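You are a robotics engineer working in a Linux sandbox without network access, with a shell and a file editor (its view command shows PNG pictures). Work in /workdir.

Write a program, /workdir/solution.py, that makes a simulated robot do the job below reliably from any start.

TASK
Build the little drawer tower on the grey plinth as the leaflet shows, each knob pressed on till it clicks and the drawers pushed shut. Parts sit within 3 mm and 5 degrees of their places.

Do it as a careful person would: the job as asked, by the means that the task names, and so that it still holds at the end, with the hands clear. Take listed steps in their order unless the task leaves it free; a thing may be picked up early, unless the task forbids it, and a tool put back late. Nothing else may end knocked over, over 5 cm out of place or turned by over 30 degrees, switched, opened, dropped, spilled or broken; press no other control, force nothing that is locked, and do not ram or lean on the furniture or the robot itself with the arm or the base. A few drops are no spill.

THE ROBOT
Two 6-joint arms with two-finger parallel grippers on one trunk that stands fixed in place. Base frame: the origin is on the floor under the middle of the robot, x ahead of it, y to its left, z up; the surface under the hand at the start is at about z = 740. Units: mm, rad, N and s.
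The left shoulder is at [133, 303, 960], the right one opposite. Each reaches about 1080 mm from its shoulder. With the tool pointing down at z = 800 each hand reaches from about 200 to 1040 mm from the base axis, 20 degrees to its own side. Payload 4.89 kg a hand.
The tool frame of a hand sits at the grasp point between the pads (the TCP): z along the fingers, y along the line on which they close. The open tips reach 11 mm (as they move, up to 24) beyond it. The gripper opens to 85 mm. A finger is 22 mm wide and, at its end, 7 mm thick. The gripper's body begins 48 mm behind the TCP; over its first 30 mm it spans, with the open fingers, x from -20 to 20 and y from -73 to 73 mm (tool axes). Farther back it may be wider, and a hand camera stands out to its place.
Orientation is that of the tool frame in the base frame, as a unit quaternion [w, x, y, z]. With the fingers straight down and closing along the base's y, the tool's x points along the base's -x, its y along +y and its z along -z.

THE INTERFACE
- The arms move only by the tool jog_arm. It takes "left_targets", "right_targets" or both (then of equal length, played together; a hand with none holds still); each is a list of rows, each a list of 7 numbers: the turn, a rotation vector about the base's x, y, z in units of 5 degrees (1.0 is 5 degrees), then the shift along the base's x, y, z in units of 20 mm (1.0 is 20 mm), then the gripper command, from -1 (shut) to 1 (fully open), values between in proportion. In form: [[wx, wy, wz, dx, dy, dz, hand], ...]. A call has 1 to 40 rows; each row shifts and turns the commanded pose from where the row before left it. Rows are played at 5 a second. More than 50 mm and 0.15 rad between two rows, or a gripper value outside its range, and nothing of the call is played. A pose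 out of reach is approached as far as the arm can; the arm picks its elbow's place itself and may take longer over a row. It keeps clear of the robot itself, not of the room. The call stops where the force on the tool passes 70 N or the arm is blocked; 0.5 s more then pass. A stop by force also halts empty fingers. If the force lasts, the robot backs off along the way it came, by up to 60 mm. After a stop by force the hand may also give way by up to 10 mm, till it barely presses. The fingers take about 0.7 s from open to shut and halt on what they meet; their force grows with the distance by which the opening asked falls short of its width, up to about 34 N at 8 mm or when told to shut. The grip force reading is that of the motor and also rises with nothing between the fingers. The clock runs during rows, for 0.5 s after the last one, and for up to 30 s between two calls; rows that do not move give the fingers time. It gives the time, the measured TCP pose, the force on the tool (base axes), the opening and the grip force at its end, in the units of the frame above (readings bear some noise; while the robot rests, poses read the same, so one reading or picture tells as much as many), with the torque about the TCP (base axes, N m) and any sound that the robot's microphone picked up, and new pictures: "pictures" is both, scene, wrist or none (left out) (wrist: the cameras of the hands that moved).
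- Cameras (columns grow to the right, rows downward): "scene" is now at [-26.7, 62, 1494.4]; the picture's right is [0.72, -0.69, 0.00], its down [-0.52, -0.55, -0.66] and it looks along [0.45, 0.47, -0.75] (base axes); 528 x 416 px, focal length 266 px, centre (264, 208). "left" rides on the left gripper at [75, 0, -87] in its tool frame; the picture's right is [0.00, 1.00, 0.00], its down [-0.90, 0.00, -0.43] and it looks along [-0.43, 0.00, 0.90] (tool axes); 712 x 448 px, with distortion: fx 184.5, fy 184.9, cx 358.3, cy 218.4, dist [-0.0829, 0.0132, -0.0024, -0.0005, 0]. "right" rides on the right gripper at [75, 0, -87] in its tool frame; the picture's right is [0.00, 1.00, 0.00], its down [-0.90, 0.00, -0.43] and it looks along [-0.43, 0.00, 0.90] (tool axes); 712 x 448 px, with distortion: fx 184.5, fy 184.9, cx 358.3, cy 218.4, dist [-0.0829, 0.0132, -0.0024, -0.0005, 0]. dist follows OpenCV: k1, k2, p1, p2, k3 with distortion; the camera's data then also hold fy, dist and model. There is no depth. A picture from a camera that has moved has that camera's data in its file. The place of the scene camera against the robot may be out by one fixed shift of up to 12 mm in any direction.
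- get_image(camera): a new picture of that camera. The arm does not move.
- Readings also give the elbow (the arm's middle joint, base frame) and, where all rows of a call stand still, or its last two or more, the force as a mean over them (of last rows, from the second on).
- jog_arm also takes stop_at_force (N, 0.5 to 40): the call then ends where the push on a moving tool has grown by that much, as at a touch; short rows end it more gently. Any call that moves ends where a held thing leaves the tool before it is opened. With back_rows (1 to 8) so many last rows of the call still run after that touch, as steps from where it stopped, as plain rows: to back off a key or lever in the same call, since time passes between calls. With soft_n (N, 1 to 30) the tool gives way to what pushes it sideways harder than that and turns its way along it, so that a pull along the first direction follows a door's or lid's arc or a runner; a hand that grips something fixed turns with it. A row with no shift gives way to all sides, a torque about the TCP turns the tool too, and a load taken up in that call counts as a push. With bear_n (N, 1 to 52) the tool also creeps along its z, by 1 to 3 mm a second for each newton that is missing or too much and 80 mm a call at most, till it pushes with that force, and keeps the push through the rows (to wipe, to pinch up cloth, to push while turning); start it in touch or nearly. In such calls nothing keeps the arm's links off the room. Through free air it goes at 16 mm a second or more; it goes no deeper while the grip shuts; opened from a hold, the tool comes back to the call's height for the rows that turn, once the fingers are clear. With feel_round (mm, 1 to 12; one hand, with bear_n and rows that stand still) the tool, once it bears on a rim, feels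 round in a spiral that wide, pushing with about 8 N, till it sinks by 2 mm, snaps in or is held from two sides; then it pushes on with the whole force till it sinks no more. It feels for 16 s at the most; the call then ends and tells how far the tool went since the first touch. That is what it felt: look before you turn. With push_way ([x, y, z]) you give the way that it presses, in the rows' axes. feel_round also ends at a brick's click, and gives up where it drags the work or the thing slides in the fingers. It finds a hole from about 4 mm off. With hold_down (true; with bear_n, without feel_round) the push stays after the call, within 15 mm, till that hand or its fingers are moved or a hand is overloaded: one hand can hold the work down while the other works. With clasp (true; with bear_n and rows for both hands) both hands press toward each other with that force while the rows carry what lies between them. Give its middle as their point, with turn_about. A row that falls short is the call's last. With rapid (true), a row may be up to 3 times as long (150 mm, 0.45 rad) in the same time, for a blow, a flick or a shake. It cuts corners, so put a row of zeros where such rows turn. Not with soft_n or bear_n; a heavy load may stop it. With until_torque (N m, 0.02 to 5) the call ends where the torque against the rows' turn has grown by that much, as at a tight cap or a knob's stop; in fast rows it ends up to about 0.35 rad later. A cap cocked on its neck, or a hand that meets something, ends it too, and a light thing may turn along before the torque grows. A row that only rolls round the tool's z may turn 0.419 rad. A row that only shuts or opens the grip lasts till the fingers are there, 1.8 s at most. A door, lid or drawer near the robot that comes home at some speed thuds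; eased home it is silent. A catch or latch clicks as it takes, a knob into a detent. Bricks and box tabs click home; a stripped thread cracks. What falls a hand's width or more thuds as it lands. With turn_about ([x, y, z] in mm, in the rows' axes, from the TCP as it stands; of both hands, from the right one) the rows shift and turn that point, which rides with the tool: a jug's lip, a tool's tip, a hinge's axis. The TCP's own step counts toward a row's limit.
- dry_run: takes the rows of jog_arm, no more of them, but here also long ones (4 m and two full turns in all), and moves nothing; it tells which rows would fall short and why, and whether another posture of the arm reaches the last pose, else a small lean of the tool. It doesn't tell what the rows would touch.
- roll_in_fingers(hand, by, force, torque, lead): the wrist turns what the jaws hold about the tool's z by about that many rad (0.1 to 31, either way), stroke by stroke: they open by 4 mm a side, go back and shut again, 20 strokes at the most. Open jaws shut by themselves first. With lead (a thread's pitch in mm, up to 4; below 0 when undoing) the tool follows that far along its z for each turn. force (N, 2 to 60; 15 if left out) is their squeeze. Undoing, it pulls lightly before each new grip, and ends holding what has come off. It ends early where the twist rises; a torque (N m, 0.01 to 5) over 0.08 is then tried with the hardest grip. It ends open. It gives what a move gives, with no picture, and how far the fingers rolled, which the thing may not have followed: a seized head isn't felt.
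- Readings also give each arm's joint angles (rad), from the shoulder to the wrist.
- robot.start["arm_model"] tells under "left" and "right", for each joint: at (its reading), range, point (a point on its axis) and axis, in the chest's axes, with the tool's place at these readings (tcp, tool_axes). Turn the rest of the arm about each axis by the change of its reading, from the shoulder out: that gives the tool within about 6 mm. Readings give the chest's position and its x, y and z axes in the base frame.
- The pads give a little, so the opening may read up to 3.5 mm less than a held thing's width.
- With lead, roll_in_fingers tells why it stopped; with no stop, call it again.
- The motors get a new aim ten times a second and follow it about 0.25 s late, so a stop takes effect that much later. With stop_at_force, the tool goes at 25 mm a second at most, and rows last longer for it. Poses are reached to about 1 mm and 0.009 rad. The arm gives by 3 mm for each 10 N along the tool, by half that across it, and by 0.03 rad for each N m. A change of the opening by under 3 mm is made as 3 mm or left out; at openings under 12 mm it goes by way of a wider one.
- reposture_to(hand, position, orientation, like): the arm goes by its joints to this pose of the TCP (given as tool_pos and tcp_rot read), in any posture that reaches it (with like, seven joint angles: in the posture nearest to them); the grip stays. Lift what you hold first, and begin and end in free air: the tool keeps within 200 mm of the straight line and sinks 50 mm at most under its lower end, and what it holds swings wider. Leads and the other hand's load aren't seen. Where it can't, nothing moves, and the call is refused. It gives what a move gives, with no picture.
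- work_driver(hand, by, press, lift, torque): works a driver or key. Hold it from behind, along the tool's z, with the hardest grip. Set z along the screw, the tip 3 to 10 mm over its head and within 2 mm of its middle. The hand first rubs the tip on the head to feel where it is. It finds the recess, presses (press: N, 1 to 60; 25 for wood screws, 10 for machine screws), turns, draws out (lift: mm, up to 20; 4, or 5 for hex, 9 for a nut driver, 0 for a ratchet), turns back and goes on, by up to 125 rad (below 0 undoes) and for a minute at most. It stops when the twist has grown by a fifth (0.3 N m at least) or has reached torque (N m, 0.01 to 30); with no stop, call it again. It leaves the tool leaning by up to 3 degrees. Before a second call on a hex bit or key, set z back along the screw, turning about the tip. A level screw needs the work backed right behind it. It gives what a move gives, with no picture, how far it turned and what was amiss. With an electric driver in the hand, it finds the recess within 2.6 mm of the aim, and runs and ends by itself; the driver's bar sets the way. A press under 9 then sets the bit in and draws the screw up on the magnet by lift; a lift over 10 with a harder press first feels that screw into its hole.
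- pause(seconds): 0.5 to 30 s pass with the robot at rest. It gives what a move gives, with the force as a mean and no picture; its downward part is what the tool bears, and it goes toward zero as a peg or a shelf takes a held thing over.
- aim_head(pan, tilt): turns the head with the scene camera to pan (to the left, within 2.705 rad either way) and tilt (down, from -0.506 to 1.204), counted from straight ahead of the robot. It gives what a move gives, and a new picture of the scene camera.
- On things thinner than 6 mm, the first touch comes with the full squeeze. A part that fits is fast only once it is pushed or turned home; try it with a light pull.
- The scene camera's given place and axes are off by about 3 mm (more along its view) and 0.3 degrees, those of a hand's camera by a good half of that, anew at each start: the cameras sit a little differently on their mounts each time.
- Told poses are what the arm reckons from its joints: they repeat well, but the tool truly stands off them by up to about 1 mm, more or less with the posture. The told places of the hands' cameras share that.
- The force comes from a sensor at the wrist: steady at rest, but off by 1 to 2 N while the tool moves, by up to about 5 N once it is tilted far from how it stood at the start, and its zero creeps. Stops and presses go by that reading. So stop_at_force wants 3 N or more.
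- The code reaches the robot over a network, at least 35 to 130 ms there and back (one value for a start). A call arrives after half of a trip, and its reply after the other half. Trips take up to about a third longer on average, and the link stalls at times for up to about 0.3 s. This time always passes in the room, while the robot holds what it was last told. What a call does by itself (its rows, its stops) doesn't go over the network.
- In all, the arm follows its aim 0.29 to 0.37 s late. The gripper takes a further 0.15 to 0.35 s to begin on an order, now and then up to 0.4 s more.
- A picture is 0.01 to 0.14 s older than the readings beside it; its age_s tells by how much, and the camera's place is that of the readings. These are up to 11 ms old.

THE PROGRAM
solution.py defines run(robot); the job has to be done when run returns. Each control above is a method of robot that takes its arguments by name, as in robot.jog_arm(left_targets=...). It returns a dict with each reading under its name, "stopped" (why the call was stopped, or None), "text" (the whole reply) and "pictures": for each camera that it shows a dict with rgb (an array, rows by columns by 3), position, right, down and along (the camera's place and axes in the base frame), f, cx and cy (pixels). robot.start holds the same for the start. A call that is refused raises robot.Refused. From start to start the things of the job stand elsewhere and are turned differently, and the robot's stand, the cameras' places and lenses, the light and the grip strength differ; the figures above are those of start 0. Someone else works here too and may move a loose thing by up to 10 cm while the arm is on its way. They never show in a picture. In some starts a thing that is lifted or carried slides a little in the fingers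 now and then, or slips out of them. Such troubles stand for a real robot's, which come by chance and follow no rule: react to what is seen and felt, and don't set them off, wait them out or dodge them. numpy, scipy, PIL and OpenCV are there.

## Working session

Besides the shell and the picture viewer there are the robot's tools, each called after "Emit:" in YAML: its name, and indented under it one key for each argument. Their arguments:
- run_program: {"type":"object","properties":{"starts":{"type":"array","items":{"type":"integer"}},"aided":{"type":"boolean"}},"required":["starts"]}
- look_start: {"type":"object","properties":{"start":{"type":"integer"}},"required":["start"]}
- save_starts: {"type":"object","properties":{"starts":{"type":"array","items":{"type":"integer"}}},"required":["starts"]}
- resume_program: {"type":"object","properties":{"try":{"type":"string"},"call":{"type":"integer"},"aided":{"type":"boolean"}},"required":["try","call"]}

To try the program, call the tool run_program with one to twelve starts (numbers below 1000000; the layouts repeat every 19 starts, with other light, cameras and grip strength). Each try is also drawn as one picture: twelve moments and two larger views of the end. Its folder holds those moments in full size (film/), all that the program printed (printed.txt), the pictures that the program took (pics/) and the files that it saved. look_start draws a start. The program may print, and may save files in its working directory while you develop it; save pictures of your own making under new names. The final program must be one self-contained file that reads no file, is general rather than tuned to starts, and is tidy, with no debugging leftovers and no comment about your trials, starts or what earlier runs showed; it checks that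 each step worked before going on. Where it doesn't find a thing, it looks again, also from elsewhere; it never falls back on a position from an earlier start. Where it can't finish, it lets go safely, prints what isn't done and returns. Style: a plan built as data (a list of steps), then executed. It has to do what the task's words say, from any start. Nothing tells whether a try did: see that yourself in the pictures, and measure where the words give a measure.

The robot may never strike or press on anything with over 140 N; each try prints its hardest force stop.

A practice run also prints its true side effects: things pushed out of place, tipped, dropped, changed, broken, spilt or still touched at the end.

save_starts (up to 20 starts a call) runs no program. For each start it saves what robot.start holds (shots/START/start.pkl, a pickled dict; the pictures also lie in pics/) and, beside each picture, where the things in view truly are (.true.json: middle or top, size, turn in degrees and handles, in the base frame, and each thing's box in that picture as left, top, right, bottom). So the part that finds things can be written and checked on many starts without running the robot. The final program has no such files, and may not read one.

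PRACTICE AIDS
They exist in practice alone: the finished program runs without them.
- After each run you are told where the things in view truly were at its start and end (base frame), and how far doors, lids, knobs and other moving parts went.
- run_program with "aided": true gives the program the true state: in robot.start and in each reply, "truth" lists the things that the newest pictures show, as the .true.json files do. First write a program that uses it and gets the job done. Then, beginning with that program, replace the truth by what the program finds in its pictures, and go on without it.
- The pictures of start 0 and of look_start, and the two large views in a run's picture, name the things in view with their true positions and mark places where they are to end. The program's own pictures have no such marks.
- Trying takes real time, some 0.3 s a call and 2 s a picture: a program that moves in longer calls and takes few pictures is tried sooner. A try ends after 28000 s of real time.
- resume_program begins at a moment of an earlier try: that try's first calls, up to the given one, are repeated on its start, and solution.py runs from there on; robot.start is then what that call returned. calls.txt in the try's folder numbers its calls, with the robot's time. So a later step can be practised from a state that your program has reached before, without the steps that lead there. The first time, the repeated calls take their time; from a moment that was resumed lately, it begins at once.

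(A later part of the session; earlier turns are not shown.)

View /workdir/pics/a.png

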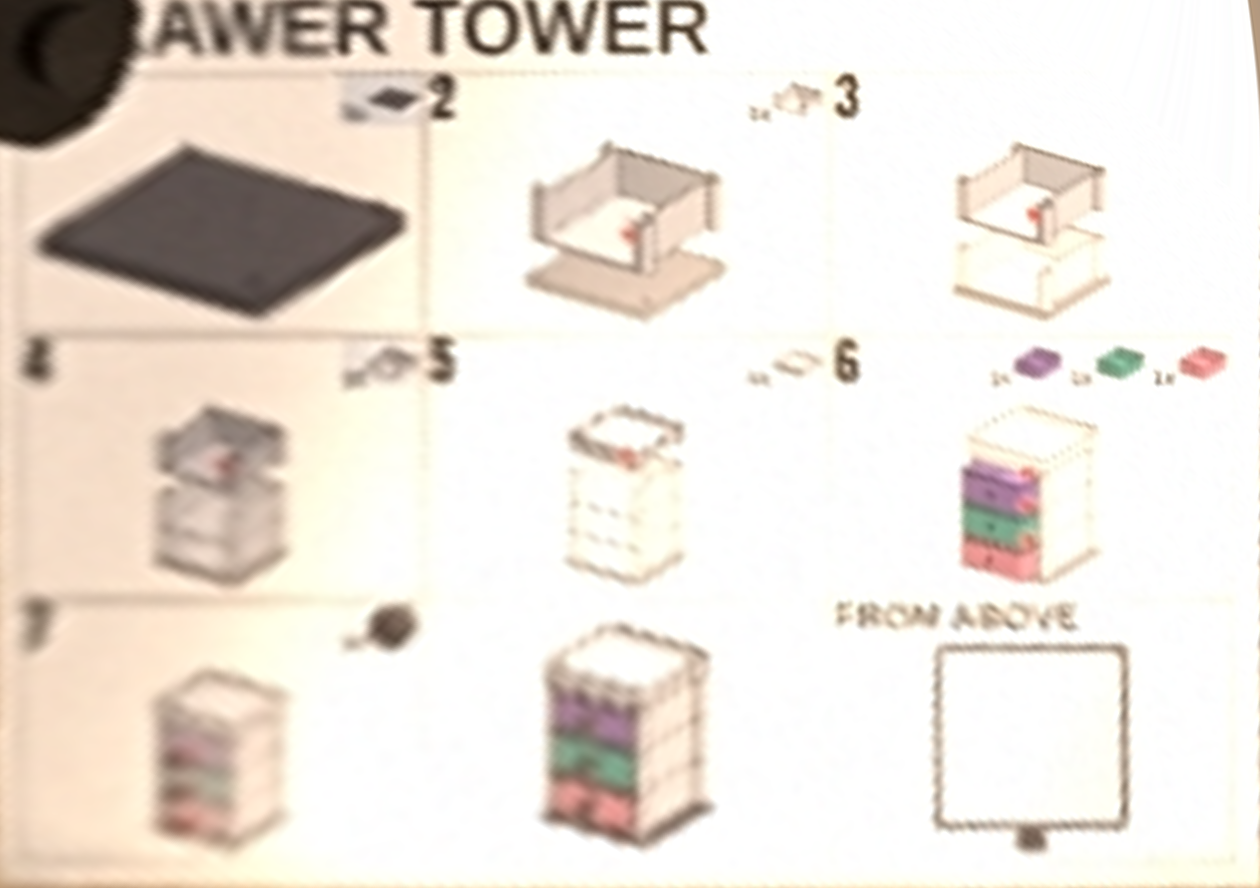

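```bash
cd /workdir && for r in 020_start0 020_start1 020_start12 020_start13 020_start17; do echo == $r; awk '/STEP slide in/,/STEP press on/' runs/$r/log.txt | grep -E "STEP slide|ready|   in [0-9]|tower|SETB|SLID|in hand" | cut -c1-150 | awk '/STEP/{print; n=0; next} /in hand/{last=$0; next} /ready/{print last; print; next} {print}' | head -48; done | cut -c1-135 | head -150
```

```text
== 020_start0
STEP slide in teal drawer 1 # 103
   tower 0.63 190 change (0.0 -0.2 -0.0|-0.2 -0.1 0.3) [0.12 0.15 0.11] [true off [-0.1  1.1 -0.4] yaw 0.4]
   in hand teal drawer 0.57 [0.57, 0.57] 56 off (-0.0 0.3 -0.3|0.0 -0.0 -0.0) w 2.9
   ready (0.0 -119.6 1.4|-0.0 0.0 0.0)
   in 1.3 (-0.4 -51.0 0.6|-0.1 -0.0 -0.1) [ 1.5 -0.2 -0.7]
   tower 0.58 95 change (-0.0 -0.7 -0.5|-0.3 0.1 -0.3) [0.22 0.22 0.19] [true off [-0.1  0.4 -0.9] yaw 0.1]
   tower 0.57 262 change (-0.5 2.1 -0.3|-0.2 -0.1 -0.1) [0.07 0.06 0.07] [true off [ 0.2  0.5 -1.2] yaw 0.0]
STEP slide in pink drawer 0 # 126
   tower 0.64 208 change (-0.8 1.3 0.3|0.4 0.2 0.1) [0.14 0.1  0.06] [true off [-0.8  1.6 -0.9] yaw 0.1]
   in hand pink drawer 0.61 [0.62, 0.62] 56 off (0.0 0.2 0.0|0.1 -0.0 -0.0) w 2.9
   ready (-0.1 -120.0 1.8|0.1 0.3 0.3)
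   in 1.6 (0.1 -51.2 0.7|0.0 0.2 -0.2) [ 0.6 -1.   0.5]
   tower 0.61 78 change (-0.4 2.1 -0.9|-0.3 -0.2 -1.9) [0.36 0.34 0.24] [true off [-1.5  3.7 -1.7] yaw -1.8]
   tower 0.56 91 change (0.2 3.1 1.1|0.2 0.2 0.6) [0.23 0.15 0.1 ] [true off [-0.6  1.7 -0.7] yaw -0.2]
STEP slide in purple drawer 2 # 150
   tower 0.59 185 change (0.8 -1.6 0.3|-0.2 -0.2 0.2) [0.1  0.11 0.17] [true off [ 0.3  0.3 -0.3] yaw -0.0]
   in hand purple drawer 0.54 [0.56, 0.56] 56 off (0.0 0.1 0.3|0.1 -0.0 0.0) w 2.9
   ready (-0.0 -120.2 1.4|-0.1 0.1 -0.1)
   in 0.7 (-0.9 -49.6 1.3|-0.1 0.1 -0.3) [1.4 0.6 0. ]
   tower 0.65 118 change (0.2 1.5 -0.6|0.0 0.2 -0.2) [0.18 0.22 0.18] [true off [ 0.4  1.8 -1. ] yaw -0.3]
   tower 0.51 233 change (-0.3 -0.6 -0.1|-0.5 -0.0 0.4) [0.04 0.04 0.07] [true off [-0.8  0.3 -1.1] yaw 0.1]
== 020_start1
STEP slide in teal drawer 1 # 115
   tower 0.64 156 change (1.5 -0.7 -0.1|0.1 -0.4 -0.2) [0.07 0.14 0.07] [true off [-1.5 -1.1 -0.8] yaw 0.3]
   in hand teal drawer 0.75 [0.75, 0.75] 54 off (0.0 0.8 0.1|0.1 0.0 -0.0) w 2.8
   ready (-0.4 -120.5 1.6|-0.2 -0.1 -0.3)
   in 63.9 (-0.4 -114.2 2.1|-0.2 -0.0 -0.2) [-1.7 -0.4  2.9]
SETBACK 130 the teal drawer stuck
   tower 0.65 152 change (-0.2 5.0 0.0|-0.1 0.2 -0.8) [0.08 0.15 0.07] [true off [-1.6 -1.1 -0.7] yaw -0.4]
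   in hand teal drawer 0.75 [0.75, 0.75] 54 off (0.0 0.8 0.0|0.1 0.0 0.0) w 2.8
   ready (0.0 -119.7 1.9|-0.0 0.2 0.1)
   in 64.2 (-0.2 -114.1 1.5|-0.0 0.2 0.1) [-2.   0.1  2.4]
SETBACK 138 the teal drawer stuck
   tower 0.66 153 change (0.8 6.3 -0.1|0.1 -0.1 -0.5) [0.08 0.15 0.08] [true off [-1.4 -0.2 -0.8] yaw 0.1]
   in hand teal drawer 0.74 [0.74, 0.74] 54 off (0.0 0.8 0.1|0.1 0.0 0.0) w 2.8
   ready (-0.3 -120.0 1.4|-0.2 0.1 -0.1)
   in 0.3 (0.1 -50.1 1.1|0.2 -0.2 -0.2) [-0.9  0.2  2.3]
   tower 0.69 130 change (-0.2 0.2 0.0|-0.1 0.2 0.1) [0.21 0.16 0.13] [true off [-1.4 -0.5 -0.8] yaw 0.2]
   tower 0.65 171 change (0.3 1.3 0.4|0.1 -0.0 -0.0) [0.14 0.07 0.08] [true off [-1.4 -1.3 -0.4] yaw 0.2]
STEP slide in pink drawer 0 # 154
   tower 0.66 146 change (-0.1 0.2 -0.3|-0.1 0.1 0.3) [0.16 0.08 0.08] [true off [-1.5 -1.5 -0.8] yaw 0.5]
   in hand pink drawer 0.60 [0.62, 0.62] 56 off (0.0 0.3 0.3|0.0 -0.0 -0.0) w 2.8
   ready (0.3 -119.9 1.0|0.2 -0.1 -0.0)
   in 1.2 (0.5 -51.1 1.2|-0.1 -0.1 -0.0) [1.5 1.7 1.6]
   tower 0.61 80 change (0.8 1.3 -0.7|0.0 -0.0 -0.5) [0.16 0.36 0.21] [true off [-1.9 -1.  -1.5] yaw -1.0]
   tower 0.61 129 change (-0.4 1.6 1.2|-0.2 0.0 -0.5) [0.11 0.06 0.07] [true off [-1.7 -0.4 -0.2] yaw -0.5]
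STEP slide in purple drawer 2 # 178
   tower 0.64 188 change (-0.5 -0.4 -0.3|0.4 0.1 1.1) [0.11 0.09 0.16] [true off [-1.1 -0.4 -0.5] yaw 0.6]
   in hand purple drawer 0.59 [0.61, 0.63] 56 off (0.1 0.5 0.1|0.2 -0.0 0.0) w 2.8
   ready (0.3 -119.9 1.3|-0.1 -0.0 0.1)
   in 63.2 (-0.0 -113.4 1.2|-0.1 -0.0 0.1) [-1.3 -0.1  2.1]
SETBACK 194 the purple drawer stuck
   tower 0.67 180 change (0.4 4.7 -0.3|-0.4 -0.0 0.2) [0.12 0.09 0.16] [true off [-1.5 -0.7 -0.8] yaw -0.2]
   in hand purple drawer 0.59 [0.61, 0.61] 56 off (0.1 0.6 0.1|0.2 -0.0 0.1) w 2.8
   ready (0.2 -120.3 0.9|-0.1 0.1 0.2)
   in 0.8 (0.7 -50.2 1.6|-0.1 0.0 -0.1) [ 0.4 -0.3  1.6]
   tower 0.61 129 change (0.8 0.5 -0.6|0.2 -0.1 0.0) [0.17 0.22 0.18] [true off [-2.4 -0.5 -1.5] yaw -0.1]
   tower 0.67 234 change (-1.0 0.1 0.6|-0.0 0.2 0.1) [0.07 0.08 0.07] [true off [-1.7 -1.3 -0.9] yaw -0.1]
== 020_start12
STEP slide in teal drawer 1 # 102
   tower 0.69 215 change (-0.6 0.7 0.1|0.6 0.2 0.2) [0.14 0.1  0.09] [true off [ 0.1  0.3 -0.5] yaw -0.7]
   in hand teal drawer 0.82 [0.82, 0.82] 53 off (0.1 -1.0 1.7|-0.1 0.0 0.1) w 2.8
   ready (-0.3 -120.4 1.0|-0.1 0.1 0.1)
   in 65.1 (0.2 -115.1 0.7|0.0 0.2 0.1) [ 0.8 -1.7  0.8]
SETBACK 120 the teal drawer stuck
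   tower 0.72 214 change (0.4 3.9 -0.0|-0.0 -0.0 0.3) [0.15 0.1  0.09] [true off [ 0.9  1.  -0.5] yaw -0.4]
   SLID 0.68 0.81 (-0.5 -0.1 -1.8|-0.0 0.2 -0.0)
   in hand teal drawer 0.81 [0.81, 0.81] 53 off (-0.0 0.0 -0.0|0.0 0.0 -0.0) w 2.8
   ready (-0.1 -120.1 1.5|0.1 -0.3 0.3)
   in 65.4 (0.7 -115.6 1.2|0.1 -0.3 0.3) [ 0.8 -1.6  0.7]
SETBACK 128 the teal drawer stuck
   tower 0.71 214 change (-0.1 2.4 -0.1|0.0 0.1 0.5) [0.15 0.1  0.09] [true off [ 0.4  0.9 -0.6] yaw 0.1]
   in hand teal drawer 0.82 [0.82, 0.81] 53 off (0.1 0.0 0.0|-0.0 0.0 0.1) w 2.8
   ready (0.2 -119.8 1.1|0.3 0.0 0.1)
   in 1.2 (0.3 -51.3 0.7|-0.1 -0.1 0.2) [ 0.1 -1.7  1.7]
   tower 0.68 120 change (-0.4 1.1 -0.3|-0.2 -0.1 -0.3) [0.16 0.24 0.16] [true off [ 0.8  2.  -0.9] yaw -0.2]
   tower 0.61 171 change (0.2 1.1 0.7|0.0 0.1 0.6) [0.08 0.15 0.08] [true off [-0.4  0.8 -0.2] yaw 0.4]
STEP slide in pink drawer 0 # 144
   tower 0.57 205 change (-0.6 0.1 -0.3|-0.2 0.2 -0.3) [0.05 0.13 0.05] [true off [-0.7  1.2 -0.5] yaw 0.1]
   in hand pink drawer 0.67 [0.73, 0.68] 56 off (0.1 -0.1 0.3|0.0 -0.1 0.1) w 2.8
   ready (0.1 -119.9 0.9|-0.0 0.0 0.1)
   in 0.7 (0.3 -50.9 1.4|-0.0 0.1 0.2) [ 0.5 -1.7  1.2]
   tower 0.63 105 change (0.7 -0.3 0.9|0.0 -0.3 -0.4) [0.17 0.28 0.15] [true off [-0.4  0.6  0.4] yaw -0.2]
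   tower 0.60 163 change (-0.3 1.7 -0.2|0.3 0.1 -0.4) [0.06 0.17 0.06] [true off [0.4 1.  0.2] yaw -0.6]
STEP slide in purple drawer 2 # 168
   tower 0.61 216 change (-0.6 -0.4 -0.5|-0.0 0.1 0.6) [0.1  0.08 0.14] [true off [-0.3  1.  -0.3] yaw 0.0]
   in hand purple drawer 0.77 [0.77, 0.66] 56 off (0.1 -0.8 0.8|-0.1 0.1 0.1) w 2.8
   ready (0.3 -120.0 1.0|-0.1 -0.2 0.1)
   in 63.3 (0.5 -113.6 0.9|-0.1 -0.2 0.2) [ 1.3 -1.5  0.9]
SETBACK 184 the purple drawer stuck
   tower 0.62 215 change (0.6 0.9 0.3|-0.2 0.1 0.5) [0.1  0.09 0.14] [true off [-0.3  0.4 -0. ] yaw 0.5]
   SLID 0.53 0.79 (0.3 -0.1 0.2|-0.1 1.9 0.0)
   in hand purple drawer 0.79 [0.79, 0.79] 56 off (0.0 0.0 -0.0|0.0 -0.0 -0.0) w 2.8
   ready (-0.3 -119.3 1.2|-0.0 0.1 -0.2)
   in 63.5 (0.0 -114.0 1.5|-0.6 0.1 0.1) [-0.3 -2.4  1.3]
SETBACK 192 the purple drawer stuck
   tower 0.61 218 change (0.9 0.4 0.3|-0.1 0.0 -0.0) [0.1  0.09 0.14] [true off [-0.3  0.1  0.3] yaw -0.5]
   in hand purple drawer 0.67 [0.76, 0.68] 56 off (0.1 0.2 -0.2|0.1 -0.0 0.1) w 2.8
   ready (-0.0 -120.2 1.4|-0.2 -0.2 0.1)
   in 1.0 (0.1 -51.0 1.3|0.1 0.1 0.0) [ 0.8 -2.   1.2]
   tower 0.68 168 change (-0.1 0.3 -0.6|0.3 0.1 -0.2) [0.16 0.22 0.14] [true off [-0.2  0.4 -0.2] yaw -0.7]
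   tower 0.60 157 change (0.4 0.1 0.0|-0.4 -0.2 0.3) [0.06 0.06 0.05] [true off [ 0.1  0.3 -0.2] yaw -0.4]
== 020_start13
STEP slide in pink drawer 0 # 114
SETBACK 120 the right hand did not arrive
SETBACK 122 the right hand did not arrive
   tower 0.66 59 change (-0.5 0.8 -0.9|0.0 -0.1 0.1) [0.41 0.63 0.4 ] [true off [ 1.2 -1.4 -0.7] yaw 179.5]
   in hand pink drawer 0.55 [0.6, 0.6] 56 off (0.1 -0.5 1.0|0.1 0.0 0.0) w 2.7
   ready (0.1 -120.3 1.2|0.2 0.0 -0.0)
   in 3.2 (0.4 -53.0 0.9|0.2 0.0 -0.0) [ 0.8 -0.5 -0.1]
   tower 0.69 72 change (0.5 -1.1 1.0|-0.0 0.0 0.5) [0.28 0.16 0.2 ] [true off [-0.9  0.2  0.4] yaw 180.0]
   tower 0.69 109 change (-0.8 2.3 0.0|0.2 0.1 0.5) [0.21 0.07 0.12] [true off [ 0.1 -0.   0.4] yaw -179.5]
STEP slide in purple drawer 2 # 145
   tower 0.62 170 change (0.3 -0.8 1.1|-0.1 0.0 -0.2) [0.16 0.09 0.25] [true off [-0.6  0.4  1.4] yaw -179.8]
   SLID 0.48 0.62 (0.2 0.0 0.6|-0.0 1.9 0.0)
   in hand purple drawer 0.62 [0.62, 0.61] 56 off (-0.0 -0.0 0.0|0.0 0.0 -0.0) w 2.7
   ready (-0.4 -119.3 1.3|-0.0 -0.0 -0.2)
   in 0.8 (0.4 -51.0 0.9|0.1 -0.0 0.4) [ 0.6  0.6 -0.8]
   tower 0.59 130 change (0.4 0.1 -1.5|-0.2 -0.1 -0.0) [0.24 0.17 0.18] [true off [-0.9  0.  -0. ] yaw -179.8]
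   tower 0.61 254 change (-0.1 0.2 -0.5|-0.4 -0.1 0.0) [0.07 0.04 0.07] [true off [-0.6 -0.1 -0.6] yaw -179.8]
STEP slide in teal drawer 1 # 170
   tower 0.64 137 change (0.0 2.1 0.7|0.4 0.1 -0.5) [0.07 0.13 0.19] [true off [ 0.6 -1.7  0.2] yaw 179.8]
   in hand teal drawer 0.56 [0.59, 0.59] 62 off (-0.1 -0.2 -2.6|-0.1 -0.1 0.1) w 2.7
   ready (-0.2 -119.3 1.4|0.1 0.2 0.1)
   in 1.6 (0.4 -51.4 1.1|-0.1 0.1 0.2) [ 0.1  0.9 -2.5]
   tower 0.64 146 change (-0.9 0.1 -0.2|-0.1 0.0 -0.3) [0.09 0.11 0.09] [true off [ 1.4 -1.2 -0. ] yaw 179.5]
   tower 0.62 253 change (0.9 1.8 0.4|0.1 -0.1 0.1) [0.07 0.04 0.05] [true off [ 0.8 -1.2  0.3] yaw 179.6]
== 020_start17
STEP slide in teal drawer 1 # 101
   tower 0.65 202 change (-0.1 -1.1 1.0|0.3 -0.1 0.1) [0.14 0.12 0.1 ] [true off [1.  0.4 0.1] yaw -0.7]
   in hand teal drawer 0.57 [0.64, 0.64] 57 off (0.0 -0.2 0.4|-0.3 -0.0 -0.0) w 2.8
   ready (-0.6 -119.9 1.6|0.2 0.1 -0.1)
   in 1.3 (-0.3 -50.6 0.4|0.2 0.1 -0.1) [ 0.  -0.6 -0.9]
   tower 0.59 116 change (-0.3 0.0 0.1|0.0 0.1 0.1) [0.21 0.24 0.14] [true off [0.7 0.5 0.2] yaw -0.6]
   tower 0.54 207 change (-1.4 2.2 -1.1|-0.3 0.1 0.5) [0.07 0.08 0.04] [true off [-0.2  1.9 -0.8] yaw 0.9]
STEP slide in pink drawer 0 # 127
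   SLID 0.33 0.63 (-5.0 0.0 2.3|-0.0 -4.4 0.0)
   tower 0.54 145 change (0.1 -0.9 0.3|0.1 -0.0 -0.0) [0.13 0.18 0.04] [true off [-0.3  1.  -0.5] yaw 0.8]
   in hand pink drawer 0.56 [0.57, 0.57] 55 off (-0.0 0.3 -0.2|-0.1 -0.0 -0.0) w 2.8
   ready (-0.0 -120.1 0.8|-0.1 -0.0 0.0)
   in 62.1 (0.2 -112.2 1.2|-0.1 -0.0 0.0) [-0.4 -0.3 -0.6]
SETBACK 143 the pink drawer stuck
   SLID 0.35 0.56 (-0.8 -0.0 0.9|0.0 2.9 -0.1)
   tower 0.56 172 change (-0.4 6.7 -0.8|-0.2 -0.1 0.5) [0.15 0.2  0.04] [true off [-0.5  0.7 -1.3] yaw 0.3]
   SLID 0.34 0.64 (-2.0 -0.0 0.8|-0.0 5.5 0.0)
   in hand pink drawer 0.64 [0.64, 0.64] 50 off (0.0 -0.0 -0.0|0.0 0.0 0.0) w 3.1
   ready (-0.4 -120.6 0.8|0.2 -0.1 0.3)
   in 1.4 (0.7 -51.0 1.3|0.1 0.0 -0.2) [-0.1 -1.1 -0.2]
   tower 0.59 76 change (1.3 -1.8 1.0|0.1 -0.1 -0.2) [0.24 0.38 0.21] [true off [ 0.4 -1.3 -0.3] yaw 0.1]
```

```bash
cd /workdir && awk '/STEP press on/,0' runs/020_start13/log.txt | cut -c1-160 | head -60
```

```text
STEP press on knob 1 0 # 196
  take knob 1 left 0.73 grip (-9.4 0.0 27.5|166.3 0.0 68.9) # 196
   sharpen knob 1 0.85 8 change (-0.0 -0.6 0.8|-0.2 0.4 0.1) [true off [ 0.2 -0.8  0. ] yaw -88.0]
   width 20.7 at (0.4 -0.3 0.3|-0.2 0.1 -0.1)
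   in hand knob 1 0.92 [0.92, 0.93] 6 off (-0.1 0.0 -0.0|-0.0 -0.0 0.0) w 20.7
   vantage -0.65 [110. 110.  -0.] 0 # 203
   in hand knob 1 0.95 [0.95, 0.95] 6 off (-0.1 -0.0 -0.0|0.0 -0.0 -0.0) w 20.7
   tower 0.58 157 change (-0.9 -0.1 0.2|-0.1 0.0 -0.1) [0.09 0.05 0.05] [true off [ 1.5 -0.5  0.5] yaw 179.6]
      #210 stopped in row 9 (right hand): force's l | 
   hold (0.4 -0.1 1.3|0.3 -1.1 -0.1) [-2.6 -1.6 34.1]
   in hand knob 1 0.91 [0.91, 0.92] 6 off (-0.1 0.0 -0.0|-0.0 -0.0 0.0) w 20.7
   tower 0.82 44 change (-0.2 -0.5 0.5|0.1 0.0 0.0) [0.41 0.3  0.13] [true off [ 1.3 -1.1  1. ] yaw 179.6]
   check pink drawer 0.87 7 (0.2 -0.2 0.1|-0.0 -0.2 0.0) [0.47 0.36 0.28]
   ready (0.3 -0.0 11.4|0.0 0.1 0.3)
      #216 stopped in row 13 (left hand): force's l | heard: snap
   pressed (0.2 -0.5 1.3|-0.3 -0.1 0.1) [-0.1 -1.  -0.1] True
   tower 0.82 112 change (-0.4 0.3 -0.1|-0.0 0.0 -0.0) [0.33 0.21 0.12] [true off [ 0.8 -1.1  0.9] yaw 179.6]
   check knob 1 0.74 8 (0.6 0.4 0.1|-0.2 0.0 0.0) [0.98 0.93 0.53]
STEP press on knob 2 1 # 221
  take knob 2 left 0.68 grip (-9.4 0.0 27.5|166.3 0.0 68.9) # 223
   sharpen knob 2 0.86 8 change (-0.5 -0.9 0.5|-0.2 0.6 -0.0) [true off [-0.3 -0.6  0.1] yaw 91.9]
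   width 20.7 at (0.7 0.0 -0.0|-0.1 -0.1 -0.2)
   in hand knob 2 0.91 [0.92, 0.92] 6 off (0.0 0.0 0.0|-0.0 -0.0 0.0) w 20.7
   vantage -0.67 [110.  55.   0.] -20 # 230
   in hand knob 2 0.91 [0.91, 0.92] 6 off (-0.4 0.0 -0.0|-0.0 -0.0 0.0) w 20.7
   tower 0.59 248 change (0.7 -0.5 0.2|0.2 0.2 -0.1) [0.08 0.03 0.04] [true off [-0.1 -1.1  1.1] yaw 179.5]
      #236 stopped in row 9 (right hand): force's l | 
   hold (0.8 0.1 1.6|0.5 -0.8 -0.1) [-3.  -1.  33.2]
   in hand knob 2 0.87 [0.87, 0.87] 6 off (-0.3 0.0 -0.0|-0.0 -0.0 0.0) w 20.7
   tower 0.75 108 change (-0.5 0.2 0.3|-0.0 -0.2 0.1) [0.22 0.19 0.13] [true off [ 0.5 -0.9  1.4] yaw 179.6]
   check teal drawer 0.91 8 (-0.6 -0.2 -0.0|-0.0 -0.1 -0.0) [0.46 0.35 0.28]
   ready (-0.2 -0.0 10.5|-0.3 0.2 0.0)
      #242 stopped in row 14 (left hand): force's l | heard: snap
   pressed (0.4 -0.6 -0.5|0.3 -0.4 0.4) [-0.5 -1.2 -0.3] True
   tower 0.77 187 change (-1.0 1.3 -0.6|-0.2 0.1 0.1) [0.21 0.15 0.09] [true off [ 1.1 -1.3  0.8] yaw 179.7]
   check knob 2 0.63 8 (0.6 0.2 -0.1|-0.1 0.1 0.0) [0.98 0.94 0.55]
STEP press on knob 3 2 # 247
  take knob 3 left 0.59 grip (-9.4 0.0 27.5|166.3 0.0 68.9) # 249
   sharpen knob 3 0.80 8 change (-0.3 -0.8 0.7|0.1 -0.0 0.0) [true off [ 0.5 -1.   0. ] yaw -47.9]
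   width 20.7 at (-0.4 0.5 -0.5|0.2 0.0 -0.2)
   in hand knob 3 0.85 [0.86, 0.87] 6 off (-0.3 -0.0 -0.1|0.0 -0.0 -0.0) w 20.7
   vantage -0.79 [  0. 110.  90.] 0 # 256
   in hand knob 3 0.90 [0.9, 0.91] 6 off (-0.3 0.0 -0.0|-0.0 -0.0 0.0) w 20.7
   tower 0.58 241 change (1.1 0.1 -0.6|0.1 -0.1 -0.1) [0.04 0.05 0.07] [true off [ 0.3 -2.   0.2] yaw 179.5]
      #262 stopped in row 9 (right hand): force's l | 
   hold (0.2 0.0 0.9|0.2 -0.7 -0.2) [-3.1 -0.9 33.2]
   in hand knob 3 0.76 [0.76, 0.76] 6 off (-0.7 0.0 -0.1|-0.0 -0.0 0.0) w 20.7
   tower 0.74 180 change (-1.0 -0.2 0.5|-0.1 0.1 -0.1) [0.15 0.14 0.1 ] [true off [ 1.  -1.3  0.7] yaw 179.5]
   check purple drawer 0.90 8 (0.3 -0.2 0.1|-0.0 -0.1 0.0) [0.46 0.35 0.28]
   ready (-0.1 0.3 11.4|0.1 0.1 -0.1)
      #268 stopped in row 14 (left hand): force's l | heard: snap
   pressed (-0.1 -1.7 -0.1|-0.3 -0.1 -0.1) [ 0.1  0.  -0.5] True
   tower 0.73 222 change (-0.5 0.6 -0.2|-0.1 -0.0 0.1) [0.18 0.14 0.11] [true off [ 0.8 -1.4  0.5] yaw 179.6]
   check knob 3 0.64 8 (0.2 1.0 -0.2|-0.1 -0.0 0.0) [0.99 0.92 0.52]
calls 276 cpu 98
```

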